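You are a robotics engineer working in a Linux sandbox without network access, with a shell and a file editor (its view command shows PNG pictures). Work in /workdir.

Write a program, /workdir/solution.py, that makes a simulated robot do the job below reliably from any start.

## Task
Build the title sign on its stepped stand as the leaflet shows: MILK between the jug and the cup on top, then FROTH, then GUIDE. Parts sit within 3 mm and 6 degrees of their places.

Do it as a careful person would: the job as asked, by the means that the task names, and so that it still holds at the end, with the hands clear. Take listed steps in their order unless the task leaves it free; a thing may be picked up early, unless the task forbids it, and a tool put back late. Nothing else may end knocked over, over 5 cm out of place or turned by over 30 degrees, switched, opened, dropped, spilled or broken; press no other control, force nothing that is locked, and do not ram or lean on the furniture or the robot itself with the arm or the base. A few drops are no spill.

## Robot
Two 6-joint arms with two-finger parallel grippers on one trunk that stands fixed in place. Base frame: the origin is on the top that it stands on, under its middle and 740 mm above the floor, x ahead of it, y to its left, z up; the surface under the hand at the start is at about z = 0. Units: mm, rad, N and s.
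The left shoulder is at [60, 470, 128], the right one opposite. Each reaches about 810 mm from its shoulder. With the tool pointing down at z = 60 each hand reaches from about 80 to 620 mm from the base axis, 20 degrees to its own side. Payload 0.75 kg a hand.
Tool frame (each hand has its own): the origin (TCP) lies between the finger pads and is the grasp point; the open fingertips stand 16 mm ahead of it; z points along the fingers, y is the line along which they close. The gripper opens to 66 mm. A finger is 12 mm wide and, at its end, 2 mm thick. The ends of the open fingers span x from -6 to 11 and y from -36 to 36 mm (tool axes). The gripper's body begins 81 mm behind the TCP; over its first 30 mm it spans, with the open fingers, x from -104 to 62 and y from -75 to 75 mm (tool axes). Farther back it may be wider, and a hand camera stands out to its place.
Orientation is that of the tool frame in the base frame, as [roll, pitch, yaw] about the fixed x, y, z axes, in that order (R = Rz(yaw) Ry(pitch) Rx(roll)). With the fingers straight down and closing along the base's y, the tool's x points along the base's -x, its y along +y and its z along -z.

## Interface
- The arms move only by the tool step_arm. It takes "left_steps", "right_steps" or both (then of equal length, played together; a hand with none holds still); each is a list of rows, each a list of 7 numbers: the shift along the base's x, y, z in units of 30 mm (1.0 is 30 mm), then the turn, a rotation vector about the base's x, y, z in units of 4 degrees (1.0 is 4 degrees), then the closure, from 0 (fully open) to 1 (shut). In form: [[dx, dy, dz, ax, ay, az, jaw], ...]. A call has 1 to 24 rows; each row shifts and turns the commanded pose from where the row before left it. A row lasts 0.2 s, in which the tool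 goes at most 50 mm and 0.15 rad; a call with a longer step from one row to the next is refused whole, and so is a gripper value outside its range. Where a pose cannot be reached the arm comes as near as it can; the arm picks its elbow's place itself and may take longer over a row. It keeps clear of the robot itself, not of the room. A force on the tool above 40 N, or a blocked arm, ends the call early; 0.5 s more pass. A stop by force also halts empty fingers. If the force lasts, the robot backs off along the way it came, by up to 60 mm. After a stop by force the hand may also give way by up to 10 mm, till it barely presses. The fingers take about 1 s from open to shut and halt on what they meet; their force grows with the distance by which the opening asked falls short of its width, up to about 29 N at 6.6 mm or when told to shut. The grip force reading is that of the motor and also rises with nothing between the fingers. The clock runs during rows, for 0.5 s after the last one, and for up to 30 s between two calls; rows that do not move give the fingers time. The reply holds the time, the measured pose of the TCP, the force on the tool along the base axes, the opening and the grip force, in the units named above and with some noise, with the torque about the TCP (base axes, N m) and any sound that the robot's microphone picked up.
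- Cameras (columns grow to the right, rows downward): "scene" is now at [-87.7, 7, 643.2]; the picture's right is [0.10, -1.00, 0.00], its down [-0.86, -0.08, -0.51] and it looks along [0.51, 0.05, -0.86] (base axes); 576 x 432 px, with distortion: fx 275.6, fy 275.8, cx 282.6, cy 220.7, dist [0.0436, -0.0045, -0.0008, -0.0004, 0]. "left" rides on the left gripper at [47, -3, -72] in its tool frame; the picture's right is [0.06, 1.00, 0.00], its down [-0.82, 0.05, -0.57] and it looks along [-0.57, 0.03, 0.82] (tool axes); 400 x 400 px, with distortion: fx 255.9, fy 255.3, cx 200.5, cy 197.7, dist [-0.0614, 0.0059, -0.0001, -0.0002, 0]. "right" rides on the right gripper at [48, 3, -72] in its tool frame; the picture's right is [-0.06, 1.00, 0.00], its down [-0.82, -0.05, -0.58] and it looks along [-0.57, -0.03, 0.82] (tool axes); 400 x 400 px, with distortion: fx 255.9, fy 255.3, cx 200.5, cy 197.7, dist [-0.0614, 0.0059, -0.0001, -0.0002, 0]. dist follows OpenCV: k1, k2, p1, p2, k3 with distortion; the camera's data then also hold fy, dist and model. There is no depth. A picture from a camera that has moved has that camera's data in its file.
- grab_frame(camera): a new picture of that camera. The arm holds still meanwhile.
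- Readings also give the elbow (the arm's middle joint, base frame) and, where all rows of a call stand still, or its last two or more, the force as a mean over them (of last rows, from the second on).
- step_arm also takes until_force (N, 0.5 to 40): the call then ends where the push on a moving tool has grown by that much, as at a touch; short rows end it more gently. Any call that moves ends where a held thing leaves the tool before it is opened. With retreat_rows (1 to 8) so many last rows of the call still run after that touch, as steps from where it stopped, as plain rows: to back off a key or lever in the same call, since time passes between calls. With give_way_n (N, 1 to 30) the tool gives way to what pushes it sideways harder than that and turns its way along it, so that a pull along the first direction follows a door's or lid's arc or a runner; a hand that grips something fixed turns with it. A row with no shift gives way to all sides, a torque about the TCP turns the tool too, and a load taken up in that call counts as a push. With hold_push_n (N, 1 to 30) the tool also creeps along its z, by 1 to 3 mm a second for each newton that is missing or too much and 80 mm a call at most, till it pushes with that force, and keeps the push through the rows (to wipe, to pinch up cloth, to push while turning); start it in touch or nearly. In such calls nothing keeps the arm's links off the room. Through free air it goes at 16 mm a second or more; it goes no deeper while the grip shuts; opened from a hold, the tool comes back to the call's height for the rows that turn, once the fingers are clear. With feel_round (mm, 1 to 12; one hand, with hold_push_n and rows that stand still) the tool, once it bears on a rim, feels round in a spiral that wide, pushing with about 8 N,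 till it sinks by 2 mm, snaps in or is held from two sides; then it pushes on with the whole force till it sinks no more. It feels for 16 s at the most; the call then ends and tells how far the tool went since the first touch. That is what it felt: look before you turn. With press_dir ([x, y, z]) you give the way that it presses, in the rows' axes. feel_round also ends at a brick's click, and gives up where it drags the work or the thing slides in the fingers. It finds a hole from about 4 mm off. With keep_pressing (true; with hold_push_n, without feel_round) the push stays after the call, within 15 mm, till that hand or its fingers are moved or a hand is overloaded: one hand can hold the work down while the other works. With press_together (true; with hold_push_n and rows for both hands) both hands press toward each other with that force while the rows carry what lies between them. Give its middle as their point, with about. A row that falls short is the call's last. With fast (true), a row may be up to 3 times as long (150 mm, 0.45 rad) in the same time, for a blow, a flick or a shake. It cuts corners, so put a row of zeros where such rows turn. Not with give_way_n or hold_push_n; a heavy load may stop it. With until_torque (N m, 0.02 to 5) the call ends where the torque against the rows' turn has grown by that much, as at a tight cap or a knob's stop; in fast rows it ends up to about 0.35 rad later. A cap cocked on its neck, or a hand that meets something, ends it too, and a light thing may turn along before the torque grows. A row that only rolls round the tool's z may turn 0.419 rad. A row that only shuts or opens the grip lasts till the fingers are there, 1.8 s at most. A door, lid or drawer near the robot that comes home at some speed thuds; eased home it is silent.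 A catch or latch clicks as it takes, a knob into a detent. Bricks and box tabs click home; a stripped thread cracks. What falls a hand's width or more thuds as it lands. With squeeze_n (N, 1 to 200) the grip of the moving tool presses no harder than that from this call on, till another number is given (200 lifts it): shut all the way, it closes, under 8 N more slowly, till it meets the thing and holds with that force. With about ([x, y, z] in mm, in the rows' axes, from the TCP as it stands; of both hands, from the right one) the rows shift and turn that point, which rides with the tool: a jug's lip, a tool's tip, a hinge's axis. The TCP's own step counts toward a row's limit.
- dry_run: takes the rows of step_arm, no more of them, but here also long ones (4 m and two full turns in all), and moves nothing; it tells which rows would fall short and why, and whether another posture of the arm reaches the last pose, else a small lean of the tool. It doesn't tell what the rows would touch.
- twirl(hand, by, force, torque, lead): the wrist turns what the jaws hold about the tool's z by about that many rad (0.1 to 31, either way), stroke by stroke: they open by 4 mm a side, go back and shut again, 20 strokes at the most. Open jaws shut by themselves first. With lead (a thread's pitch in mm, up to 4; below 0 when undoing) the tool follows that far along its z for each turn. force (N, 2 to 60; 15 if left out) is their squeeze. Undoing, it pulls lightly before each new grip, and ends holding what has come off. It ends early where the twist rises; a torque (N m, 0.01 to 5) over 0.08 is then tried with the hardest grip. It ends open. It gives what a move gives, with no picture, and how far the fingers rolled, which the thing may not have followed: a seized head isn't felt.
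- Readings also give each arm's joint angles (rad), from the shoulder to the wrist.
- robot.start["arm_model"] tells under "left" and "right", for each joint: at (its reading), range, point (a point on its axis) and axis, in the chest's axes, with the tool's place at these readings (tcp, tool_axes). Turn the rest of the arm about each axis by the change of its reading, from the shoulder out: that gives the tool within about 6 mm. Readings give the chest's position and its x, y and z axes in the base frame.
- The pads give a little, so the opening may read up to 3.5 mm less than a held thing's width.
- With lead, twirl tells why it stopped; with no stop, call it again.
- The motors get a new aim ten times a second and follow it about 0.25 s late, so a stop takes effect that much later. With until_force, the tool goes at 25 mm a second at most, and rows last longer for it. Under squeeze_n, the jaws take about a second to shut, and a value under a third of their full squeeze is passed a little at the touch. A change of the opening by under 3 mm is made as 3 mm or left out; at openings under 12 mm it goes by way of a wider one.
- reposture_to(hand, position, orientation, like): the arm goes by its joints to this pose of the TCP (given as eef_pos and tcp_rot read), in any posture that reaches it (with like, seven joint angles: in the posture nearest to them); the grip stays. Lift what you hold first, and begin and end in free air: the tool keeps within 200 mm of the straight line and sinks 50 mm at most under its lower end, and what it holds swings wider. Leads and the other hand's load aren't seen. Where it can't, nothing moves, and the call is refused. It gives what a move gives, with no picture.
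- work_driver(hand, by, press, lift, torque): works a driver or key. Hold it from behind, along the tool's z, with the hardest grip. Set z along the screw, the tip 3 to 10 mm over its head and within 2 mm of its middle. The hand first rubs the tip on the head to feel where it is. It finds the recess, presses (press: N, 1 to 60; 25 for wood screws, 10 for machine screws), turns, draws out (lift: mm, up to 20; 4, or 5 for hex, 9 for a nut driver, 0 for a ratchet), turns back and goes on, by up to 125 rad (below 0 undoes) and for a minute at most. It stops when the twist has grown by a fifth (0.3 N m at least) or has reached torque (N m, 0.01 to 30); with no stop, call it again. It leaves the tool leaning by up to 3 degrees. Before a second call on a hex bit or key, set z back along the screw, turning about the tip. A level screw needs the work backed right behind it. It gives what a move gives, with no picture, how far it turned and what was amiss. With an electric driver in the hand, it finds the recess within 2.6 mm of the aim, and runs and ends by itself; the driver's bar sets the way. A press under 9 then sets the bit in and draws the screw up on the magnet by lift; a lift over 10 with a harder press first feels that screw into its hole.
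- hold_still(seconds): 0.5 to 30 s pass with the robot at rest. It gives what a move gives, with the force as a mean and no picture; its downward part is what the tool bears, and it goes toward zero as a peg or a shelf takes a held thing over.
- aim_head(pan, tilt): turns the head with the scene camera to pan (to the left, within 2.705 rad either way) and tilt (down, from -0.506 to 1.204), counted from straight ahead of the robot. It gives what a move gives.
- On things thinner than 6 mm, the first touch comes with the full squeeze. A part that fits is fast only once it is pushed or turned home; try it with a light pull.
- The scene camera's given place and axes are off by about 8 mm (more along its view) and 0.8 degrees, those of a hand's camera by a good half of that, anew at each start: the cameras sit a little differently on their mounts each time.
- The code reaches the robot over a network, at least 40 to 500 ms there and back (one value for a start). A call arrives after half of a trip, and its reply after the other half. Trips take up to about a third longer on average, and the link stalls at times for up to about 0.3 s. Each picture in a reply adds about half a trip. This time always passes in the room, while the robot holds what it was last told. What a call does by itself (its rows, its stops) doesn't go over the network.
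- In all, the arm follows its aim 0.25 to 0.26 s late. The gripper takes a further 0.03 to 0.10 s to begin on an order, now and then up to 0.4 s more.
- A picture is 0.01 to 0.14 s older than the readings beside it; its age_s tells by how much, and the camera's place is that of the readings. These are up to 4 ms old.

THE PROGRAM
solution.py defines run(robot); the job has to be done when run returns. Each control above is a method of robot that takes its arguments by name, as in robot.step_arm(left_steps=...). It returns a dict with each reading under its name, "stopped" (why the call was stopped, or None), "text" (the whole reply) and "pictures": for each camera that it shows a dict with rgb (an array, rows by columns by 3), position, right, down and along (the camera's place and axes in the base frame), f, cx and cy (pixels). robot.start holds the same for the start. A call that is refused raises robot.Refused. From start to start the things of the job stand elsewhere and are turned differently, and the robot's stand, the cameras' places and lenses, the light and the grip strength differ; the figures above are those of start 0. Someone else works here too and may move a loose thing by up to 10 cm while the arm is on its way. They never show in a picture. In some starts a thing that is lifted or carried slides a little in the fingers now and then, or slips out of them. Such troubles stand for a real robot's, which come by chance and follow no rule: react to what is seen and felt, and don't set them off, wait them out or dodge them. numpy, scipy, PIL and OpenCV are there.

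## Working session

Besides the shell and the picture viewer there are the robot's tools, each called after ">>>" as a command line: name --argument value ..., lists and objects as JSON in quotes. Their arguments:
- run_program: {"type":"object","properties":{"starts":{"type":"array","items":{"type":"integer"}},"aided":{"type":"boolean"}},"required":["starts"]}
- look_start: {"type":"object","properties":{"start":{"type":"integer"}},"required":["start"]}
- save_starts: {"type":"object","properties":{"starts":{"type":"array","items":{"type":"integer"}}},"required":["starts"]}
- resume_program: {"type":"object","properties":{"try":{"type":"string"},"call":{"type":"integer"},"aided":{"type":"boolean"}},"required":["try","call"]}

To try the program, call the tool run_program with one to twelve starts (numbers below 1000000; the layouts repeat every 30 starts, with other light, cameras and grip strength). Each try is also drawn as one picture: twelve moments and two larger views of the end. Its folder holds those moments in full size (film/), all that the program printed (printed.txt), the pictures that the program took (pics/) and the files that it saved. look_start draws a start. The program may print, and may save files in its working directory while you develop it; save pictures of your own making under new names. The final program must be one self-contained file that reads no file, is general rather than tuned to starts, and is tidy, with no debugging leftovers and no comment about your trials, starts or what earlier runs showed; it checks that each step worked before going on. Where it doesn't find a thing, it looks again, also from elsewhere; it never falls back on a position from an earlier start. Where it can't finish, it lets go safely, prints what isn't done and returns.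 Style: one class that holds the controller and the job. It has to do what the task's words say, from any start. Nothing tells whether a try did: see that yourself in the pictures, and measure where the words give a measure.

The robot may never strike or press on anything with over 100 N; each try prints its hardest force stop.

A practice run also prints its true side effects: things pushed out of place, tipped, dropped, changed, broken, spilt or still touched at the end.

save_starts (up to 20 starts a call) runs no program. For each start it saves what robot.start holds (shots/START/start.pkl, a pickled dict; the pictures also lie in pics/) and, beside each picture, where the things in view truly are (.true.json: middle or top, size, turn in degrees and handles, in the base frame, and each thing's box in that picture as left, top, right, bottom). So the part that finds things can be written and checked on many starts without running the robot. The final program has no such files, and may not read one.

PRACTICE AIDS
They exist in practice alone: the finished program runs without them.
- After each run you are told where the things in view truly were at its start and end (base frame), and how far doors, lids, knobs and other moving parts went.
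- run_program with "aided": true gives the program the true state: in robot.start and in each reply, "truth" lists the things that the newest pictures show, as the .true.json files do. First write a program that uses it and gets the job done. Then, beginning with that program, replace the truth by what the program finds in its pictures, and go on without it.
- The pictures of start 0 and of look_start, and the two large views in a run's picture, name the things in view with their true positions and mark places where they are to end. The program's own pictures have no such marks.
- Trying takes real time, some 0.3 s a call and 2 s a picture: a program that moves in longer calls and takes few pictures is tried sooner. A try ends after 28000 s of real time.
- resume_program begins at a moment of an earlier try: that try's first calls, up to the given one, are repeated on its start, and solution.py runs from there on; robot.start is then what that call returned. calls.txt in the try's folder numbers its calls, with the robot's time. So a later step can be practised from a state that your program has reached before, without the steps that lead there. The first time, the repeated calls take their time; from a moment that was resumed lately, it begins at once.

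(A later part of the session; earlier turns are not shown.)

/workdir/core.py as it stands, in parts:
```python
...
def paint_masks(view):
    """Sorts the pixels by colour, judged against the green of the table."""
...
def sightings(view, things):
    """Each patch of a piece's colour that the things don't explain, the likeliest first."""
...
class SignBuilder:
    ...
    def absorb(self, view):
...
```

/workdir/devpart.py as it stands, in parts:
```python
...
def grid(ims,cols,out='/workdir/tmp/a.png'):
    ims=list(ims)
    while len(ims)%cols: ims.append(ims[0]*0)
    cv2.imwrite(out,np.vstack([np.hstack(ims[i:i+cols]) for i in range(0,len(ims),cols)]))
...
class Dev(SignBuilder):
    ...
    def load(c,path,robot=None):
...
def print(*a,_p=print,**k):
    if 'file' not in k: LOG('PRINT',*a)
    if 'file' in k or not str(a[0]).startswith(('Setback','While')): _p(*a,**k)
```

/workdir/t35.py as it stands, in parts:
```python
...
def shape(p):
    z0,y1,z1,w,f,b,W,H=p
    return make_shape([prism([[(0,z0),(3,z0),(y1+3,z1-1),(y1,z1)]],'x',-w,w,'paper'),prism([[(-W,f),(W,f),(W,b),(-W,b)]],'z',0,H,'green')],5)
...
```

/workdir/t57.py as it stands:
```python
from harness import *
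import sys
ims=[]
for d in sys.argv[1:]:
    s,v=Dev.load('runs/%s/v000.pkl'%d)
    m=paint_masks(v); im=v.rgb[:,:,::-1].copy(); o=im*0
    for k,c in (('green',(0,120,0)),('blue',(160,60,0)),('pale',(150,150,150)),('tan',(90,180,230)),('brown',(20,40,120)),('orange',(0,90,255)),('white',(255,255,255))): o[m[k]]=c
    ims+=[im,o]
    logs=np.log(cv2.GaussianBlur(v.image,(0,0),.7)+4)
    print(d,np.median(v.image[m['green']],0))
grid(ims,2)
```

>>> run_program --starts '[120,121,122,123,124,126,127,129,131,132,147,85]'

```text
start 120: the program ran to its end; ended at 1060 s after 597 calls; force stops 0; side effects: none; picture: runs/028_start120/film.png
truly, at the start (base frame, mm): stepped sign stand middle [400.0, 3.0, 59.0], turned -94.0 degrees; five-slot rail middle [175.0, 196.0, 8.0], turned -92.0 degrees; letter g middle [406.0, 210.0, 37.0], turned -99.0 degrees; letter u middle [431.0, -273.0, 38.0], turned -54.0 degrees; letter i middle [358.0, 264.0, 38.0], turned -99.0 degrees; letter d middle [428.0, 346.0, 38.0], turned -99.0 degrees; letter e middle [421.0, 301.0, 38.0], turned -99.0 degrees; five-slot rail middle [174.0, -181.0, 8.0], turned 73.0 degrees; letter f middle [413.0, 255.0, 38.0], turned -99.0 degrees; letter r middle [531.0, -314.0, 38.0], turned -54.0 degrees; letter o middle [504.0, -277.0, 37.0], turned -54.0 degrees; letter t middle [404.0, -235.0, 38.0], turned -54.0 degrees; letter h middle [373.0, 355.0, 38.0], turned -99.0 degrees; six-slot rail middle [267.0, 27.0, 8.0], turned -91.0 degrees; wooden jug picture middle [268.0, -293.0, 29.0], turned -178.0 degrees; letter m middle [477.0, -240.0, 38.0], turned -54.0 degrees
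truly, at the end (base frame, mm): stepped sign stand middle [400.0, 3.0, 59.0], turned -94.0 degrees; five-slot rail middle [343.0, 7.0, 22.0], turned 86.0 degrees; letter g middle [348.0, 89.0, 47.0], turned -93.0 degrees; letter u middle [346.0, 48.0, 48.0], turned -94.0 degrees; letter i middle [343.0, 6.0, 48.0], turned -93.0 degrees; letter d middle [340.0, -34.0, 48.0], turned -93.0 degrees; letter e middle [337.0, -75.0, 48.0], turned -94.0 degrees; five-slot rail middle [395.0, 4.0, 68.0], turned 86.0 degrees; letter f middle [401.0, 85.0, 94.0], turned -94.0 degrees; letter r middle [399.0, 45.0, 94.0], turned -94.0 degrees; letter o middle [396.0, 4.0, 93.0], turned -94.0 degrees; letter t middle [393.0, -37.0, 94.0], turned -94.0 degrees; letter h middle [390.0, -78.0, 94.0], turned -94.0 degrees; six-slot rail middle [446.0, 0.0, 114.0], turned -94.0 degrees; wooden jug picture middle [454.0, 102.0, 140.0], turned -94.0 degrees; letter m middle [451.0, 62.0, 140.0], turned -94.0 degrees
The sign is built.
t 1060.0 calls 597 views 186 cpu 163

start 121: the program ran to its end; ended at 2667 s after 1246 calls; force stops 0; side effects: none; picture: runs/028_start121/film.png
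truly, at the start (base frame, mm): stepped sign stand middle [426.0, -98.0, 59.0], turned -92.0 degrees; five-slot rail middle [215.0, 70.0, 8.0], turned -90.0 degrees; letter g middle [384.0, 149.0, 37.0], turned -94.0 degrees; letter u middle [392.0, -345.0, 38.0], turned -86.0 degrees; letter i middle [331.0, 199.0, 38.0], turned -94.0 degrees; letter d middle [394.0, 287.0, 38.0], turned -94.0 degrees; letter e middle [390.0, 241.0, 38.0], turned -94.0 degrees; five-slot rail middle [117.0, -104.0, 8.0], turned -101.0 degrees; letter f middle [387.0, 195.0, 38.0], turned -94.0 degrees; letter r middle [411.0, -508.0, 29.0], turned -136.0 degrees; letter o middle [451.0, -387.0, 37.0], turned -86.0 degrees; letter t middle [389.0, -299.0, 38.0], turned -86.0 degrees; letter h middle [338.0, 291.0, 38.0], turned -94.0 degrees; six-slot rail middle [296.0, -124.0, 8.0], turned -93.0 degrees; wooden jug picture middle [244.0, -264.0, 29.0], turned 104.0 degrees; letter m middle [448.0, -341.0, 38.0], turned -86.0 degrees
truly, at the end (base frame, mm): stepped sign stand middle [427.0, -98.0, 59.0], turned -92.0 degrees; five-slot rail middle [422.0, -97.0, 68.0], turned -92.0 degrees; letter g middle [373.0, -14.0, 47.0], turned -91.0 degrees; letter u middle [371.0, -55.0, 48.0], turned -92.0 degrees; letter i middle [474.0, -79.0, 140.0], turned -92.0 degrees; letter d middle [368.0, -137.0, 48.0], turned -92.0 degrees; letter e middle [367.0, -178.0, 48.0], turned -92.0 degrees; five-slot rail middle [370.0, -96.0, 22.0], turned -92.0 degrees; letter f middle [424.0, -15.0, 94.0], turned -92.0 degrees; letter r middle [424.0, -56.0, 94.0], turned -92.0 degrees; letter o middle [422.0, -97.0, 93.0], turned -92.0 degrees; letter t middle [420.0, -139.0, 94.0], turned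 -92.0 degrees; letter h middle [419.0, -179.0, 94.0], turned -92.0 degrees; six-slot rail middle [474.0, -99.0, 114.0], turned -92.0 degrees; wooden jug picture middle [477.0, 3.0, 140.0], turned -92.0 degrees; letter m middle [476.0, -38.0, 140.0], turned -92.0 degrees
Not in place: cup
t 2666.6 calls 1246 views 454 cpu 694

start 122: the program ran to its end; ended at 1221 s after 716 calls; force stops 0; side effects: none; picture: runs/028_start122/film.png
truly, at the start (base frame, mm): stepped sign stand middle [405.0, -23.0, 59.0], turned -86.0 degrees; five-slot rail middle [208.0, 124.0, 8.0], turned -87.0 degrees; letter g middle [462.0, 191.0, 37.0], turned -81.0 degrees; letter u middle [392.0, -291.0, 38.0], turned -86.0 degrees; letter i middle [399.0, 227.0, 38.0], turned -81.0 degrees; letter d middle [440.0, 327.0, 38.0], turned -81.0 degrees; letter e middle [447.0, 282.0, 38.0], turned -81.0 degrees; five-slot rail middle [111.0, -20.0, 8.0], turned 74.0 degrees; letter f middle [454.0, 236.0, 38.0], turned -81.0 degrees; letter o middle [451.0, -332.0, 37.0], turned -86.0 degrees; letter t middle [388.0, -245.0, 38.0], turned -86.0 degrees; letter h middle [384.0, 318.0, 38.0], turned -81.0 degrees; six-slot rail middle [275.0, -3.0, 8.0], turned 87.0 degrees; wooden jug picture middle [159.0, -298.0, 29.0], turned 67.0 degrees; letter m middle [448.0, -286.0, 38.0], turned -86.0 degrees; letter i middle [392.0, 273.0, 38.0], turned -81.0 degrees
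truly, at the end (base frame, mm): stepped sign stand middle [405.0, -24.0, 59.0], turned -86.0 degrees; five-slot rail middle [400.0, -25.0, 68.0], turned 95.0 degrees; letter g middle [342.0, 53.0, 47.0], turned -85.0 degrees; letter u middle [345.0, 12.0, 48.0], turned -86.0 degrees; letter i middle [349.0, -29.0, 48.0], turned -86.0 degrees; letter d middle [352.0, -70.0, 48.0], turned -84.0 degrees; letter e middle [355.0, -111.0, 48.0], turned -85.0 degrees; five-slot rail middle [349.0, -29.0, 22.0], turned 95.0 degrees; letter f middle [394.0, 57.0, 94.0], turned -85.0 degrees; letter r middle [397.0, 16.0, 94.0], turned -85.0 degrees; letter o middle [401.0, -24.0, 93.0], turned -86.0 degrees; letter t middle [404.0, -65.0, 94.0], turned -86.0 degrees; letter h middle [407.0, -107.0, 94.0], turned -86.0 degrees; six-slot rail middle [452.0, -20.0, 114.0], turned 95.0 degrees; wooden jug picture middle [444.0, 82.0, 140.0], turned -86.0 degrees; letter m middle [448.0, 41.0, 140.0], turned -85.0 degrees
The sign is built.
t 1220.5 calls 716 views 215 cpu 187

start 123: the program ran to its end; ended at 3171 s after 1469 calls; force stops 0; side effects: none; picture: runs/028_start123/film.png
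truly, at the start (base frame, mm): stepped sign stand middle [399.0, 0.0, 59.0], turned -90.0 degrees; five-slot rail middle [141.0, 174.0, 8.0], turned -91.0 degrees; letter g middle [479.0, 220.0, 37.0], turned -120.0 degrees; letter u middle [401.0, -240.0, 38.0], turned -96.0 degrees; letter i middle [454.0, 288.0, 38.0], turned -120.0 degrees; letter d middle [548.0, 339.0, 38.0], turned -120.0 degrees; letter e middle [525.0, 299.0, 38.0], turned -120.0 degrees; five-slot rail middle [113.0, -215.0, 8.0], turned 133.0 degrees; letter f middle [502.0, 260.0, 38.0], turned -120.0 degrees; letter r middle [436.0, -419.0, 29.0], turned -93.0 degrees; letter o middle [452.0, -291.0, 37.0], turned -96.0 degrees; letter t middle [405.0, -194.0, 38.0], turned -96.0 degrees; letter h middle [499.0, 367.0, 38.0], turned -120.0 degrees; six-slot rail middle [281.0, -48.0, 8.0], turned -87.0 degrees; wooden jug picture middle [526.0, -350.0, 29.0], turned 114.0 degrees; letter m middle [456.0, -246.0, 38.0], turned -96.0 degrees
truly, at the end (base frame, mm): stepped sign stand middle [400.0, 2.0, 59.0], turned -90.0 degrees; five-slot rail middle [395.0, 2.0, 68.0], turned -90.0 degrees; letter g middle [344.0, 85.0, 47.0], turned -91.0 degrees; letter u middle [344.0, 44.0, 48.0], turned -90.0 degrees; letter i middle [448.0, 21.0, 140.0], turned -91.0 degrees; letter d middle [343.0, -39.0, 48.0], turned -90.0 degrees; letter e middle [343.0, -80.0, 48.0], turned -90.0 degrees; five-slot rail middle [343.0, 2.0, 22.0], turned -90.0 degrees; letter f middle [396.0, 83.0, 94.0], turned -90.0 degrees; letter r middle [396.0, 43.0, 94.0], turned -90.0 degrees; letter o middle [395.0, 2.0, 93.0], turned -90.0 degrees; letter t middle [395.0, -39.0, 94.0], turned -90.0 degrees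; letter h middle [395.0, -80.0, 94.0], turned -91.0 degrees; six-slot rail middle [447.0, 1.0, 114.0], turned -91.0 degrees; wooden jug picture middle [448.0, 103.0, 140.0], turned -91.0 degrees; letter m middle [448.0, 63.0, 140.0], turned -91.0 degrees
Not in place: cup
t 3170.4 calls 1469 views 560 cpu 426

start 124: the program ran to its end; ended at 1974 s after 1085 calls; force stops 0; side effects: none; picture: runs/028_start124/film.png
truly, at the start (base frame, mm): stepped sign stand middle [393.0, -87.0, 59.0], turned -94.0 degrees; five-slot rail middle [296.0, 268.0, 8.0], turned -97.0 degrees; letter g middle [456.0, 131.0, 37.0], turned -79.0 degrees; letter u middle [342.0, -341.0, 38.0], turned -74.0 degrees; letter i middle [392.0, 165.0, 38.0], turned -79.0 degrees; letter d middle [429.0, 266.0, 38.0], turned -79.0 degrees; letter e middle [438.0, 221.0, 38.0], turned -79.0 degrees; five-slot rail middle [105.0, -247.0, 8.0], turned 136.0 degrees; letter f middle [447.0, 176.0, 38.0], turned -79.0 degrees; letter r middle [422.0, -475.0, 29.0], turned 19.0 degrees; letter o middle [408.0, -370.0, 37.0], turned -74.0 degrees; letter t middle [329.0, -296.0, 38.0], turned -74.0 degrees; letter h middle [374.0, 255.0, 38.0], turned -79.0 degrees; six-slot rail middle [186.0, 193.0, 8.0], turned -81.0 degrees; wooden jug picture middle [182.0, -384.0, 29.0], turned 25.0 degrees; letter m middle [396.0, -326.0, 38.0], turned -74.0 degrees
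truly, at the end (base frame, mm): stepped sign stand middle [393.0, -87.0, 59.0], turned -94.0 degrees; five-slot rail middle [388.0, -87.0, 68.0], turned -94.0 degrees; letter g middle [343.0, -1.0, 47.0], turned -94.0 degrees; letter u middle [339.0, -41.0, 48.0], turned -94.0 degrees; letter i middle [442.0, -71.0, 140.0], turned -94.0 degrees; letter d middle [334.0, -123.0, 48.0], turned -94.0 degrees; letter e middle [330.0, -164.0, 48.0], turned -94.0 degrees; five-slot rail middle [337.0, -82.0, 22.0], turned 86.0 degrees; letter f middle [394.0, -5.0, 94.0], turned -94.0 degrees; letter r middle [391.0, -46.0, 94.0], turned -95.0 degrees; letter o middle [388.0, -87.0, 93.0], turned -94.0 degrees; letter t middle [385.0, -128.0, 94.0], turned -95.0 degrees; letter h middle [381.0, -168.0, 94.0], turned -94.0 degrees; six-slot rail middle [441.0, -91.0, 114.0], turned -94.0 degrees; wooden jug picture middle [449.0, 11.0, 140.0], turned -94.0 degrees; letter m middle [445.0, -30.0, 140.0], turned -94.0 degrees
The sign is built.
t 1973.7 calls 1085 views 336 cpu 456

start 126: the program ran to its end; ended at 1215 s after 662 calls; force stops 0; side effects: none; picture: runs/028_start126/film.png
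truly, at the start (base frame, mm): stepped sign stand middle [422.0, 6.0, 59.0], turned -86.0 degrees; five-slot rail middle [104.0, 188.0, 8.0], turned 129.0 degrees; letter g middle [493.0, 232.0, 37.0], turned -84.0 degrees; letter u middle [414.0, -243.0, 38.0], turned -90.0 degrees; letter i middle [432.0, 271.0, 38.0], turned -84.0 degrees; letter d middle [477.0, 369.0, 38.0], turned -84.0 degrees; letter e middle [482.0, 323.0, 38.0], turned -84.0 degrees; five-slot rail middle [152.0, -260.0, 8.0], turned -168.0 degrees; letter f middle [487.0, 278.0, 38.0], turned -84.0 degrees; letter r middle [546.0, -320.0, 29.0], turned -18.0 degrees; letter o middle [470.0, -288.0, 37.0], turned -90.0 degrees; letter t middle [414.0, -197.0, 38.0], turned -90.0 degrees; letter h middle [422.0, 363.0, 38.0], turned -84.0 degrees; six-slot rail middle [274.0, -35.0, 8.0], turned -100.0 degrees; wooden jug picture middle [279.0, -383.0, 29.0], turned 51.0 degrees; letter m middle [470.0, -242.0, 38.0], turned -90.0 degrees
truly, at the end (base frame, mm): stepped sign stand middle [422.0, 6.0, 59.0], turned -86.0 degrees; five-slot rail middle [365.0, 2.0, 22.0], turned 94.0 degrees; letter g middle [359.0, 83.0, 47.0], turned -86.0 degrees; letter u middle [362.0, 43.0, 48.0], turned -86.0 degrees; letter i middle [467.0, 30.0, 140.0], turned -86.0 degrees; letter d middle [368.0, -40.0, 48.0], turned -85.0 degrees; letter e middle [371.0, -81.0, 48.0], turned -86.0 degrees; five-slot rail middle [418.0, 6.0, 68.0], turned -86.0 degrees; letter f middle [412.0, 87.0, 94.0], turned -85.0 degrees; letter r middle [415.0, 46.0, 94.0], turned -85.0 degrees; letter o middle [418.0, 6.0, 93.0], turned -86.0 degrees; letter t middle [421.0, -35.0, 94.0], turned -86.0 degrees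; letter h middle [424.0, -76.0, 94.0], turned -85.0 degrees; six-slot rail middle [469.0, 10.0, 114.0], turned -86.0 degrees; wooden jug picture middle [461.0, 112.0, 140.0], turned -85.0 degrees; letter m middle [464.0, 71.0, 140.0], turned -85.0 degrees
The sign is built.
t 1215.0 calls 662 views 201 cpu 178

start 127: the program ran to its end; ended at 1277 s after 744 calls; force stops 0; side effects: none; picture: runs/028_start127/film.png
truly, at the start (base frame, mm): stepped sign stand middle [397.0, -92.0, 59.0], turned -90.0 degrees; five-slot rail middle [196.0, 199.0, 8.0], turned -65.0 degrees; letter g middle [479.0, 115.0, 37.0], turned -126.0 degrees; letter u middle [390.0, -331.0, 38.0], turned -88.0 degrees; letter i middle [461.0, 185.0, 38.0], turned -126.0 degrees; letter d middle [560.0, 227.0, 38.0], turned -126.0 degrees; letter e middle [533.0, 190.0, 38.0], turned -126.0 degrees; five-slot rail middle [135.0, -175.0, 8.0], turned 97.0 degrees; letter f middle [506.0, 152.0, 38.0], turned -126.0 degrees; letter r middle [450.0, -421.0, 38.0], turned -88.0 degrees; letter o middle [448.0, -375.0, 37.0], turned -88.0 degrees; letter t middle [388.0, -285.0, 38.0], turned -88.0 degrees; letter h middle [515.0, 260.0, 38.0], turned -126.0 degrees; six-slot rail middle [269.0, -150.0, 8.0], turned -87.0 degrees; wooden jug picture middle [328.0, -527.0, 29.0], turned -131.0 degrees; letter m middle [446.0, -329.0, 38.0], turned -88.0 degrees
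truly, at the end (base frame, mm): stepped sign stand middle [398.0, -91.0, 59.0], turned -91.0 degrees; five-slot rail middle [393.0, -90.0, 68.0], turned -91.0 degrees; letter g middle [342.0, -8.0, 47.0], turned -91.0 degrees; letter u middle [341.0, -48.0, 48.0], turned -91.0 degrees; letter i middle [445.0, -71.0, 140.0], turned -91.0 degrees; letter d middle [340.0, -130.0, 48.0], turned -91.0 degrees; letter e middle [340.0, -171.0, 48.0], turned -90.0 degrees; five-slot rail middle [341.0, -90.0, 22.0], turned 89.0 degrees; letter f middle [393.0, -9.0, 94.0], turned -90.0 degrees; letter r middle [394.0, -49.0, 94.0], turned -90.0 degrees; letter o middle [393.0, -90.0, 93.0], turned -91.0 degrees; letter t middle [393.0, -131.0, 94.0], turned -91.0 degrees; letter h middle [392.0, -172.0, 94.0], turned -91.0 degrees; six-slot rail middle [445.0, -91.0, 114.0], turned -91.0 degrees; wooden jug picture middle [446.0, 12.0, 140.0], turned -91.0 degrees; letter m middle [446.0, -29.0, 140.0], turned -91.0 degrees
The sign is built.
t 1277.4 calls 744 views 216 cpu 181

start 129: the program ran to its end; ended at 1601 s after 753 calls; force stops 0; side effects: none; picture: runs/028_start129/film.png
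truly, at the start (base frame, mm): stepped sign stand middle [403.0, -55.0, 59.0], turned -91.0 degrees; five-slot rail middle [329.0, 257.0, 8.0], turned -96.0 degrees; letter g middle [495.0, 169.0, 37.0], turned -109.0 degrees; letter u middle [383.0, -286.0, 38.0], turned -94.0 degrees; letter i middle [458.0, 231.0, 38.0], turned -109.0 degrees; letter d middle [541.0, 299.0, 38.0], turned -109.0 degrees; letter e middle [526.0, 256.0, 38.0], turned -109.0 degrees; five-slot rail middle [139.0, -161.0, 8.0], turned 57.0 degrees; letter f middle [511.0, 212.0, 38.0], turned -109.0 degrees; letter r middle [554.0, -483.0, 29.0], turned -49.0 degrees; letter o middle [435.0, -335.0, 37.0], turned -94.0 degrees; letter t middle [386.0, -240.0, 38.0], turned -94.0 degrees; letter h middle [488.0, 318.0, 38.0], turned -109.0 degrees; six-slot rail middle [275.0, -40.0, 8.0], turned -90.0 degrees; wooden jug picture middle [329.0, -422.0, 29.0], turned -112.0 degrees; letter m middle [439.0, -290.0, 38.0], turned -94.0 degrees
truly, at the end (base frame, mm): stepped sign stand middle [403.0, -55.0, 59.0], turned -91.0 degrees; five-slot rail middle [398.0, -55.0, 68.0], turned -91.0 degrees; letter g middle [347.0, 27.0, 47.0], turned -91.0 degrees; letter u middle [346.0, -14.0, 48.0], turned -91.0 degrees; letter i middle [450.0, -35.0, 140.0], turned -91.0 degrees; letter d middle [345.0, -96.0, 48.0], turned -91.0 degrees; letter e middle [345.0, -137.0, 48.0], turned -90.0 degrees; five-slot rail middle [346.0, -55.0, 22.0], turned 89.0 degrees; letter f middle [400.0, 26.0, 94.0], turned -91.0 degrees; letter r middle [399.0, -15.0, 94.0], turned -91.0 degrees; letter o middle [399.0, -55.0, 93.0], turned -91.0 degrees; letter t middle [398.0, -96.0, 94.0], turned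 -90.0 degrees; letter h middle [398.0, -137.0, 94.0], turned -91.0 degrees; six-slot rail middle [450.0, -55.0, 114.0], turned -91.0 degrees; wooden jug picture middle [451.0, 47.0, 140.0], turned -91.0 degrees; letter m middle [451.0, 6.0, 140.0], turned -91.0 degrees
The sign is built.
t 1601.2 calls 753 views 231 cpu 228

start 131: the program ran to its end; ended at 1561 s after 791 calls; force stops 0; side effects: none; picture: runs/028_start131/film.png
truly, at the start (base frame, mm): stepped sign stand middle [362.0, -30.0, 59.0], turned -84.0 degrees; five-slot rail middle [105.0, 40.0, 8.0], turned -89.0 degrees; letter g middle [430.0, 197.0, 37.0], turned -117.0 degrees; letter u middle [304.0, -281.0, 38.0], turned -99.0 degrees; letter i middle [401.0, 264.0, 38.0], turned -117.0 degrees; letter d middle [492.0, 321.0, 38.0], turned -117.0 degrees; letter e middle [471.0, 280.0, 38.0], turned -117.0 degrees; five-slot rail middle [94.0, -334.0, 8.0], turned 9.0 degrees; letter f middle [451.0, 239.0, 38.0], turned -117.0 degrees; letter r middle [415.0, -342.0, 29.0], turned 107.0 degrees; letter o middle [353.0, -335.0, 37.0], turned -99.0 degrees; letter t middle [312.0, -236.0, 38.0], turned -99.0 degrees; letter h middle [442.0, 346.0, 38.0], turned -117.0 degrees; six-slot rail middle [219.0, 63.0, 8.0], turned -99.0 degrees; wooden jug picture middle [186.0, -134.0, 29.0], turned -179.0 degrees; letter m middle [360.0, -290.0, 38.0], turned -99.0 degrees
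truly, at the end (base frame, mm): stepped sign stand middle [363.0, -30.0, 59.0], turned -84.0 degrees; five-slot rail middle [306.0, -37.0, 22.0], turned -84.0 degrees; letter g middle [298.0, 45.0, 47.0], turned -84.0 degrees; letter u middle [302.0, 4.0, 48.0], turned -85.0 degrees; letter i middle [408.0, -6.0, 140.0], turned -84.0 degrees; letter d middle [310.0, -78.0, 48.0], turned -84.0 degrees; letter e middle [314.0, -119.0, 48.0], turned -84.0 degrees; five-slot rail middle [358.0, -31.0, 68.0], turned -84.0 degrees; letter f middle [350.0, 50.0, 94.0], turned -84.0 degrees; letter r middle [354.0, 10.0, 94.0], turned -84.0 degrees; letter o middle [359.0, -31.0, 93.0], turned -84.0 degrees; letter t middle [362.0, -72.0, 94.0], turned -84.0 degrees; letter h middle [367.0, -113.0, 94.0], turned -84.0 degrees; six-slot rail middle [410.0, -26.0, 114.0], turned -84.0 degrees; wooden jug picture middle [400.0, 76.0, 140.0], turned -85.0 degrees; letter m middle [404.0, 35.0, 140.0], turned -84.0 degrees
The sign is built.
t 1560.5 calls 791 views 209 cpu 225

start 132: the program ran to its end; ended at 1508 s after 748 calls; force stops 0; side effects: none; picture: runs/028_start132/film.png
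truly, at the start (base frame, mm): stepped sign stand middle [408.0, -96.0, 59.0], turned -82.0 degrees; five-slot rail middle [164.0, 165.0, 8.0], turned -31.0 degrees; letter g middle [422.0, 162.0, 37.0], turned -99.0 degrees; letter u middle [302.0, -351.0, 38.0], turned -89.0 degrees; letter i middle [374.0, 216.0, 38.0], turned -99.0 degrees; letter d middle [443.0, 299.0, 38.0], turned -99.0 degrees; letter e middle [436.0, 253.0, 38.0], turned -99.0 degrees; five-slot rail middle [151.0, -110.0, 8.0], turned -100.0 degrees; letter f middle [429.0, 208.0, 38.0], turned -99.0 degrees; letter r middle [511.0, -363.0, 29.0], turned -26.0 degrees; letter o middle [359.0, -396.0, 37.0], turned -89.0 degrees; letter t middle [302.0, -305.0, 38.0], turned -89.0 degrees; letter h middle [388.0, 307.0, 38.0], turned -99.0 degrees; six-slot rail middle [245.0, -102.0, 8.0], turned -83.0 degrees; wooden jug picture middle [500.0, -294.0, 29.0], turned -36.0 degrees; letter m middle [358.0, -350.0, 38.0], turned -89.0 degrees
truly, at the end (base frame, mm): stepped sign stand middle [410.0, -95.0, 59.0], turned -83.0 degrees; five-slot rail middle [405.0, -95.0, 68.0], turned -83.0 degrees; letter g middle [343.0, -21.0, 47.0], turned -83.0 degrees; letter u middle [347.0, -61.0, 48.0], turned -82.0 degrees; letter i middle [352.0, -102.0, 48.0], turned -83.0 degrees; letter d middle [358.0, -143.0, 48.0], turned -83.0 degrees; letter e middle [363.0, -183.0, 48.0], turned -83.0 degrees; five-slot rail middle [352.0, -102.0, 22.0], turned -83.0 degrees; letter f middle [395.0, -14.0, 94.0], turned -83.0 degrees; letter r middle [400.0, -55.0, 94.0], turned -83.0 degrees; letter o middle [405.0, -95.0, 93.0], turned -83.0 degrees; letter t middle [411.0, -136.0, 94.0],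 turned -83.0 degrees; letter h middle [416.0, -177.0, 94.0], turned -83.0 degrees; six-slot rail middle [456.0, -89.0, 114.0], turned -83.0 degrees; wooden jug picture middle [443.0, 13.0, 140.0], turned -83.0 degrees; letter m middle [448.0, -28.0, 140.0], turned -83.0 degrees
The sign is built.
t 1507.5 calls 748 views 208 cpu 179

start 147: the program ran to its end; ended at 1279 s after 649 calls; force stops 0; side effects: none; picture: runs/028_start147/film.png
truly, at the start (base frame, mm): stepped sign stand middle [392.0, -32.0, 59.0], turned -88.0 degrees; five-slot rail middle [223.0, 251.0, 8.0], turned -36.0 degrees; letter g middle [514.0, 214.0, 37.0], turned -72.0 degrees; letter u middle [381.0, -349.0, 38.0], turned -74.0 degrees; letter i middle [447.0, 241.0, 38.0], turned -72.0 degrees; letter d middle [473.0, 345.0, 38.0], turned -72.0 degrees; letter e middle [487.0, 302.0, 38.0], turned -72.0 degrees; five-slot rail middle [213.0, -226.0, 8.0], turned -95.0 degrees; letter f middle [500.0, 258.0, 38.0], turned -72.0 degrees; letter r middle [460.0, -422.0, 38.0], turned -74.0 degrees; letter o middle [448.0, -378.0, 37.0], turned -74.0 degrees; letter t middle [369.0, -305.0, 38.0], turned -74.0 degrees; letter h middle [419.0, 328.0, 38.0], turned -72.0 degrees; six-slot rail middle [275.0, -36.0, 8.0], turned -91.0 degrees; wooden jug picture middle [42.0, -137.0, 29.0], turned -57.0 degrees; letter m middle [435.0, -334.0, 38.0], turned -74.0 degrees
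truly, at the end (base frame, mm): stepped sign stand middle [392.0, -32.0, 59.0], turned -88.0 degrees; five-slot rail middle [388.0, -33.0, 68.0], turned 92.0 degrees; letter g middle [333.0, 47.0, 47.0], turned -88.0 degrees; letter u middle [334.0, 7.0, 48.0], turned -88.0 degrees; letter i middle [439.0, -11.0, 140.0], turned -88.0 degrees; letter d middle [337.0, -76.0, 48.0], turned -88.0 degrees; letter e middle [339.0, -117.0, 48.0], turned -87.0 degrees; five-slot rail middle [336.0, -35.0, 22.0], turned -88.0 degrees; letter f middle [385.0, 49.0, 94.0], turned -88.0 degrees; letter r middle [386.0, 8.0, 94.0], turned -88.0 degrees; letter o middle [388.0, -33.0, 93.0], turned -88.0 degrees; letter t middle [389.0, -74.0, 94.0], turned -88.0 degrees; letter h middle [391.0, -115.0, 94.0], turned -87.0 degrees; six-slot rail middle [439.0, -31.0, 114.0], turned -88.0 degrees; wooden jug picture middle [436.0, 72.0, 140.0], turned -88.0 degrees; letter m middle [437.0, 30.0, 140.0], turned -87.0 degrees
The sign is built.
t 1279.1 calls 649 views 198 cpu 173

start 85: the program ran to its end; ended at 1589 s after 766 calls; force stops 0; side effects: none; picture: runs/028_start85/film.png
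truly, at the start (base frame, mm): stepped sign stand middle [407.0, -77.0, 59.0], turned -81.0 degrees; five-slot rail middle [131.0, 140.0, 8.0], turned -82.0 degrees; letter g middle [513.0, 164.0, 37.0], turned -57.0 degrees; letter u middle [374.0, -332.0, 38.0], turned -80.0 degrees; letter i middle [441.0, 172.0, 38.0], turned -57.0 degrees; letter d middle [438.0, 279.0, 38.0], turned -57.0 degrees; letter e middle [463.0, 241.0, 38.0], turned -57.0 degrees; five-slot rail middle [159.0, -174.0, 8.0], turned 108.0 degrees; letter f middle [488.0, 202.0, 38.0], turned -57.0 degrees; letter o middle [438.0, -367.0, 37.0], turned -80.0 degrees; letter t middle [366.0, -287.0, 38.0], turned -80.0 degrees; letter h middle [391.0, 249.0, 38.0], turned -57.0 degrees; six-slot rail middle [263.0, -111.0, 8.0], turned -89.0 degrees; wooden jug picture middle [248.0, -315.0, 29.0], turned -105.0 degrees; letter m middle [429.0, -322.0, 38.0], turned -80.0 degrees; letter i middle [416.0, 210.0, 38.0], turned -57.0 degrees
truly, at the end (base frame, mm): stepped sign stand middle [408.0, -76.0, 59.0], turned -81.0 degrees; five-slot rail middle [403.0, -77.0, 68.0], turned -81.0 degrees; letter g middle [340.0, -3.0, 47.0], turned -81.0 degrees; letter u middle [346.0, -43.0, 48.0], turned -81.0 degrees; letter i middle [452.0, -48.0, 140.0], turned -82.0 degrees; letter d middle [358.0, -124.0, 48.0], turned -79.0 degrees; letter e middle [364.0, -165.0, 48.0], turned -81.0 degrees; five-slot rail middle [352.0, -84.0, 22.0], turned 99.0 degrees; letter f middle [391.0, 4.0, 94.0], turned -81.0 degrees; letter r middle [397.0, -36.0, 94.0], turned -81.0 degrees; letter o middle [404.0, -76.0, 93.0], turned -81.0 degrees; letter t middle [410.0, -117.0, 94.0], turned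 -81.0 degrees; letter h middle [416.0, -158.0, 94.0], turned -81.0 degrees; six-slot rail middle [455.0, -68.0, 114.0], turned -81.0 degrees; wooden jug picture middle [439.0, 34.0, 140.0], turned -81.0 degrees; letter m middle [446.0, -7.0, 140.0], turned -81.0 degrees
The sign is built.
t 1589.0 calls 766 views 223 cpu 202
```

```bash
cd /workdir; python st.py '028_*' '!|OFF|STOP' | cut -c1-200 | head -70; grep -h TEXT runs/028_*/log.txt | cut -c1-150 | sed 's/[0-9.]\+/N/g' | sort | uniq -c | sort -rn | head
```

```text
== 028_start120
c553 v170 E l f-1/20: 5 1 =.83 !sign is built.@185 !1060.0 calls 597 views 186 cpu 163@185
== 028_start121
c321 v93 jug r f1/38: 8 0 =.81 !the cup cannot be found@125 !the cup cannot be found@156 !the cup cannot be found@183 !the cup cannot be found@214 !the cup cannot be found@253 !the cup cannot be found
c1030 v364 E r f-1/10: 6 0 =.84 !the cup cannot be found@400 !the cup cannot be found@424 !noplan cup@437 !the cup cannot be reached@437 !noplan cup@440 !the cup cannot be reached@440 !noplan cup@443 
== 028_start122
 !the right hand cannot make out the@7
c206 v64 L r f1/38: ?L.49@65 !the L is not where it was@65
c671 v199 E l f-1/30: 3 0 =.85 !sign is built.@214 !1220.5 calls 716 views 215 cpu 187@214
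== 028_start123
c285 v94 jug l f-1/20: 5 -0 =.76 !the cup cannot be found@128 !the cup cannot be found@155 !the cup cannot be found@184 !the cup cannot be found@211 !the cup cannot be found@240 !the cup cannot be fou
c680 v271 O r f1/20: 6 1 o1 =.83 !the R cannot be found@305 !the R cannot be found@332
c1131 v432 E l f-1/20: 6 -1 =.77 !the cup cannot be found@462 !the cup cannot be found@480 !the cup cannot be found@498 !the cup cannot be found@516 !the cup cannot be found@534 !the cup cannot be fou
== 028_start124
 !the right hand cannot make out the@7
c452 v123 cup r SPOT f-1/31: ?cu.47@125 !the cup is not where it was@125 !the cup cannot be found@160
c558 v171 cup r SPOT f-1/31: ?cu.52@172 ?cu.43@173 !the cup is not where it was@173
c587 v184 cup r SPOT f-1/33: ?cu.46@185 !the cup is not where it was@185
c614 v196 cup r SPOT f-1/31: ?cu.46@198 !the cup is not where it was@198
c689 v222 O r f1/0: ?held.49@226 ?held.52@228 5 1 o1 =.78 OFF@230 !the O does not sit right@230
c1034 v320 E r f-1/0: 11 o6 1 o1 =.64 !sign is built.@335 !1973.7 calls 1085 views 336 cpu 456@335
== 028_start126
c616 v185 E l f-1/20: 7 1 o0 =.89 !sign is built.@200 !1215.0 calls 662 views 201 cpu 178@200
== 028_start127
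c65 v26 rail5 r f1/0: STOP73 !the part slipped out of the fingers@28
c697 v200 E r f-1/10: 11 o4 0 =.83 !sign is built.@215 !1277.4 calls 744 views 216 cpu 181@215
== 028_start129
c592 v179 G l SPOT f0/30: -0 ?G.03@184 !the G did not stay as it@184
c709 v215 E l f-1/30: 5 0 =.82 !sign is built.@230 !1601.2 calls 753 views 231 cpu 228@230
== 028_start131
c379 v75 jug r f1/38: 5 -0 =.86 !noplan cup@83
c628 v155 E l f-1/30: 6 0 =.89 !noplan cup@170 -1 -0 -1
c747 v193 cup r f1/0: 6 1 =.78 !sign is built.@208 !1560.5 calls 791 views 209 cpu 225@208
== 028_start132
c704 v192 E r f-1/10: ?held.51@198 3 0 =.84 !sign is built.@207 !1507.5 calls 748 views 208 cpu 179@207
== 028_start147
c603 v182 E l f-1/30: 12 o12 o5 0 =.79 !sign is built.@197 !1279.1 calls 649 views 198 cpu 173@197
== 028_start85
c67 v28 rail5 r f-1/0: ?st.45@33 13 o14 o13 o12 o13 o13 12 13 o14 o13 o13 o12 o13 12 14 o14 o13 o13 o13 o13 13 13 o13 o13 o13 o13 o13 13 !the rail does not go over its@45
c713 v205 E r f-1/10: 5 3 o1 ?held.50@213 4 -0 =.77 !sign is built.@222 !1589.0 calls 766 views 223 cpu 202@222
      1      TEXT stopped in row N (right hand): the held thing left the tool; the commanded pose is now the measured one
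```

```bash
cd /workdir && grep -n "cup\|inspect orange" runs/028_start121/log.txt | grep -v "view" | cut -c1-170 | head -30; echo; grep -n "cup\|inspect " runs/028_start123/log.txt | grep -v "view" | cut -c1-170 | head -30
```

```text
32: inspect orange [ 507. -281.   34.] 2.9
34:     identify cup 21 0.55 (512 -281 11 y-103 t0); jug 1 0.37 (546 -255 6 y159 t90); cup 1 0.32 (547 -241 17 y40 t91);
36:     identify cup 28 0.74 (511 -280 11 y-104 t0); cup 12 0.54 (513 -273 11 y77 t0); jug 12 0.54 (513 -273 11 y78 t0);
37:     + cup (511 -281 11 y-104 t0)
39: inspect orange [ 252. -268.   21.] 2.8
80:     take cup right (511 -280 11 y-103 t0) w38 cost 45.9 ROUGH
82:     confirm cup 0.57 -> 0.58 own 0.58
85:     confirm cup 0.52 -> 0.52 own 0.52
340: inspect orange [ 198. -106.   22.] 2.7
343: inspect orange [414. -94.  87.] 2.3
346: inspect orange [415. -53.  87.] 2.3
349: inspect orange [ 412. -133.   86.] 2.3
352: inspect orange [363. -92.  41.] 2.3
355: inspect orange [ 361. -133.   41.] 2.3
358: inspect orange [ 411. -175.   86.] 2.3
361: inspect orange [363. -54.  41.] 2.2
364: inspect orange [ 360. -174.   40.] 2.3
367: inspect orange [ 461. -197.  132.] 2.3
370: inspect orange [416. -13.  87.] 2.2
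373: inspect orange [364. -12.  41.] 2.2
376: inspect orange [233. 612.  17.] 2.8
377:     identify cup 7 0.45 (242 610 3 y-129 t34)F; cup 3 0.41 (243 611 1 y-121 t35)F; cup 3 0.41 (239 611 1 y-151 t25)F;
378:     identify cup 1 0.38 (225 619 0 y-87 t40)F; cup 0 0.38 (241 608 11 y-96 t0); cup -0 0.37 (225 619 -5 y93 t31)F;
379:     identify cup 3 0.41 (244 604 -2 y-143 t37)F; cup 3 0.41 (237 616 -5 y37 t15)F; cup -1 0.37 (231 618 9 y-166 t26)F;
386:PRINT Setback: the cup cannot be found
393: inspect orange [ 198. -106.   22.] 2.8
396: inspect orange [413. -93.  87.] 2.3
399: inspect orange [ 412. -133.   86.] 2.3
401:     identify cup 10 0.49 (399 -74 85 y-79 t140)F; cup 7 0.48 (431 -28 78 y-71 t47)F; cup 6 0.48 (435 -46 68 y88 t26)F;
406: inspect orange [362. -92.  41.] 2.3

32: inspect orange [ 292. -229.   20.] 2.8
35: inspect orange [ 547. -359.   17.] 2.9
37:     identify jug 46 0.77 (529 -350 11 y115 t0); jug 12 0.48 (528 -350 11 y125 t0); cup 9 0.46 (529 -350 11 y112 t0);
39:     identify jug 80 0.80 (529 -349 11 y114 t0); jug -1 0.39 (528 -350 11 y125 t0); cup -10 0.30 (525 -330 34 y71 t180);
42: inspect orange [275.  14.  26.] 2.2
45: inspect orange [277. -25.  26.] 2.2
48: inspect orange [279. -68.  25.] 2.2
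51: inspect orange [273.  56.  26.] 2.2
54: inspect orange [ 283. -148.   25.] 2.2
57: inspect orange [ 281. -107.   25.] 2.2
60: inspect white [ 372. -304.   36.] 2.0
67: inspect white [450. 214.  31.] 1.7
74: inspect white [ 359. -395.   21.] 2.0
77: inspect white [ 415. -337.   39.] 2.0
80: inspect white [257. -69.  22.] 1.5
83: inspect white [ 159. -104.   23.] 2.0
86: inspect white [213. -18.  20.] 2.0
89: inspect white [ 204. -174.   24.] 2.0
335: inspect orange [ 292. -229.   20.] 2.8
338: inspect orange [389.   2.  85.] 2.2
341: inspect orange [389.  43.  85.] 2.2
344: inspect orange [389.  84.  85.] 2.2
347: inspect orange [385. -38.  90.] 2.2
350: inspect orange [336.   3.  42.] 2.2
353: inspect orange [336.  43.  42.] 2.2
356: inspect orange [337.  84.  42.] 2.3
359: inspect orange [336. -38.  42.] 2.2
362: inspect orange [385. -78.  89.] 2.2
365: inspect orange [336. -77.  42.] 2.2
368: inspect orange [438. -99. 132.] 2.2
```

```bash
cd /workdir && sed -n 76,104p runs/028_start121/log.txt | cut -c1-170; sed -n 30,36p runs/028_start123/log.txt | cut -c1-170; python t57.py 028_start123 028_start121
```

```text
  view 25 r map_piece c63 t172 sc 0.71 [-0.3 -0.4  0.  -0.1 -0.   0.1] low:
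  view 26 h head_survey c66 t180 sc 0.80 [ 0.5  0.1  0.8  0.  -0.   0. ] low:
  view 27 h head_survey c68 t183 sc 0.80 [-0.3 -0.2  1.  -0.  -0.   0. ] low:
  view 28 h head_survey c70 t186 sc 0.82 [ 0.1  0.2  0.3  0.  -0.  -0. ] low:
     take cup right (511 -280 11 y-103 t0) w38 cost 45.9 ROUGH
  view 29 r take c72 t198 sc 0.63 [-0.3 -0.6  0.2  0.  -0.  -0. ] low: stand 0.31/30
     confirm cup 0.57 -> 0.58 own 0.58
     settle [-0.9  0.3 -2.1] 1
  view 30 r take c74 t200 sc 0.56 [-0.2 -0.3  0.5 -0.  -0.  -0. ] low:
     confirm cup 0.52 -> 0.52 own 0.52
     settle [-0.1 -0.8  0.3] 1
     settle [0.9 0.1 0.3] 1
     shut 35.8
  view 31 r take c79 t206 sc 0.28 [ 0.  0.  0.  0.  0. -0.] low: stand 0.28/27
  view 32 r set_down c96 t217 sc 0.92 [-0.5  0.2 -0.  -0.   0.  -0.1] low:
     settle [ 0.4  0.2 -0.2] 2
     press1 [-0.  0. 10.] -> [-1.6  0.8 11.  -0.   0.   0.3]
     press1 [-0.  0.  3.] -> [-1.8  0.4  4.5  0.  -0.1  0.5]
     press1 [-0.  0. -4.] -> [-2.3  2.7  1.9  0.4  0.4 -0.1]
  view 33 r release c105 t229 sc 0.92 [ 0.2 -0.1 -0.1  0.1  0.1  0.1] low:
PLAN c105 t229 (2, None) rail5 right final cost 0.0 f1 lean 0 at [0. 0. 5.] cpu 0.8
     take rail5 right (118 -104 0 y-101 t0) w28 cost 0.0 
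  view 34 r take c107 t232 sc 0.83 [ 0.4 -0.3 -0.6 -0.   0.   0.1] low:
     confirm rail5 0.78 -> 0.78 own 0.78
     settle [0.  0.4 1.7] 1
  view 35 r take c109 t234 sc 0.82 [ 0.1 -0.3  0.   0.   0.   0.1] low:
     confirm rail5 0.77 -> 0.77 own 0.77
     settle [0.5 0.1 0.3] 1
     settle [0.2 0.5 0.4] 1
  view 10 h head_survey c29 t84 sc 0.83 [-0.9 -0.5 -0.1 -0.   0.1  0. ] low:
  view 11 h head_survey c31 t88 sc 0.84 [-0.5 -0.1 -0.1  0.   0.1 -0. ] low:
 inspect orange [ 292. -229.   20.] 2.8
  view 12 r inspect c33 t94 sc 0.85 [-0.6  0.3 -0.3  0.1  0.   0.1] low:
     identify
 inspect orange [ 547. -359.   17.] 2.9
  view 13 r inspect c35 t99 sc 0.69 [ 0.1  0.   0.3 -0.1 -0.1 -0. ] low:
028_start123 [174. 194. 168.]
028_start121 [143. 167. 147.]
```

View /workdir/tmp/a.png

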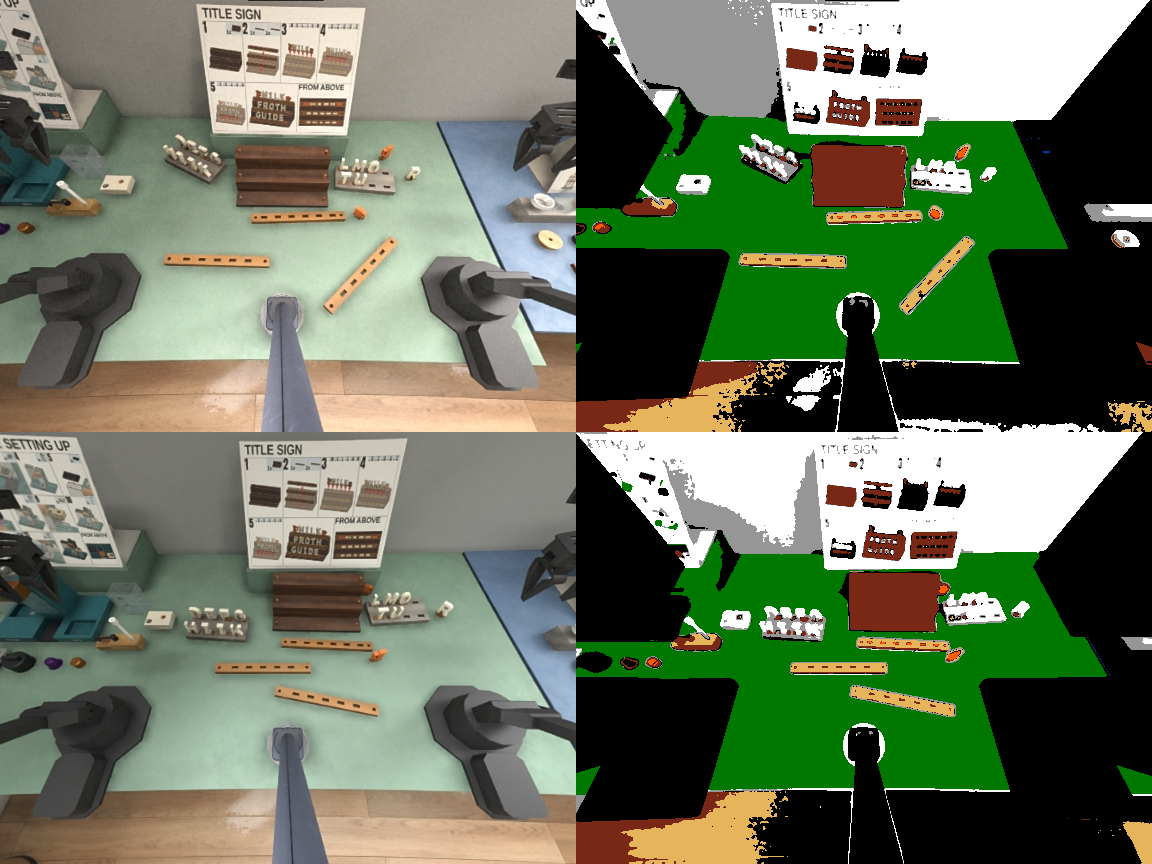

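```bash
cd /workdir && sed -n 338,343p runs/028_start121/log.txt | cut -c1-150; cat > t63.py <<'E'
from harness import *
import sys
ims=[]
for a in sys.argv[1:]:
    d,i=a.split(':'); s,v=Dev.load('runs/%s/v%03d.pkl'%(d,int(i))); s.__class__=SignBuilder; s.absorb(v)
    m=paint_masks(v); im=v.rgb[:,:,::-1].copy(); o=im*0
    for k,c in (('green',(0,120,0)),('blue',(160,60,0)),('pale',(150,150,150)),('tan',(90,180,230)),('brown',(20,40,120)),('orange',(0,90,255)),('white',(255,255,255))): o[m[k]]=c
    ims+=[cv2.resize(x[::-1,::-1] if x.shape[1]==400 else x,(400,400)) for x in (im,o)]
    print(a,v.table_tint,[(g.paint,g.place.round().tolist(),round(g.merit,1)) for g in sightings(v,s.things)][:6])
grid(ims,4)
E
python t63.py 028_start123:12 028_start123:15 028_start121:104 028_start121:33 028_start124:125 028_start124:172
```

```text
  view 103 h head_survey c354 t635 sc 0.74 [-0.1 -0.1  0.4 -0.  -0.   0. ] low:
  view 104 h head_survey c356 t638 sc 0.74 [-0.   0.2 -0.  -0.  -0.  -0. ] low:
 inspect orange [ 198. -106.   22.] 2.7
  view 105 r inspect c359 t646 sc 0.71 [-0.   0.1 -0.2 -0.   0.  -0. ] low:
     identify
 inspect orange [414. -94.  87.] 2.3
028_start123:12 [-0.15 -0.11] [('white', [371.0, -310.0, 40.0], np.float64(2.0)), ('white', [412.0, -344.0, 38.0], np.float64(1.5))]
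028_start123:15 [-0.15 -0.11] []
028_start121:104 [-0.16 -0.14] [('orange', [198.0, -106.0, 22.0], np.float64(2.7)), ('orange', [461.0, -197.0, 132.0], np.float64(2.3)), ('orange', [360.0, -174.0, 40.0], np.float64(2.3)), ('orange', [411.0, -175.0, 86.0], np.float64(2.3)), ('orange', [361.0, -133.0, 41.0], np.float64(2.3)), ('orange', [363.0, -92.0, 41.0], np.float64(2.3))]
028_start121:33 [-0.14 -0.14] [('orange', [221.0, -119.0, 17.0], np.float64(1.3))]
028_start124:125 [-0.07 -0.15] []
028_start124:172 [-0.07 -0.15] []
```

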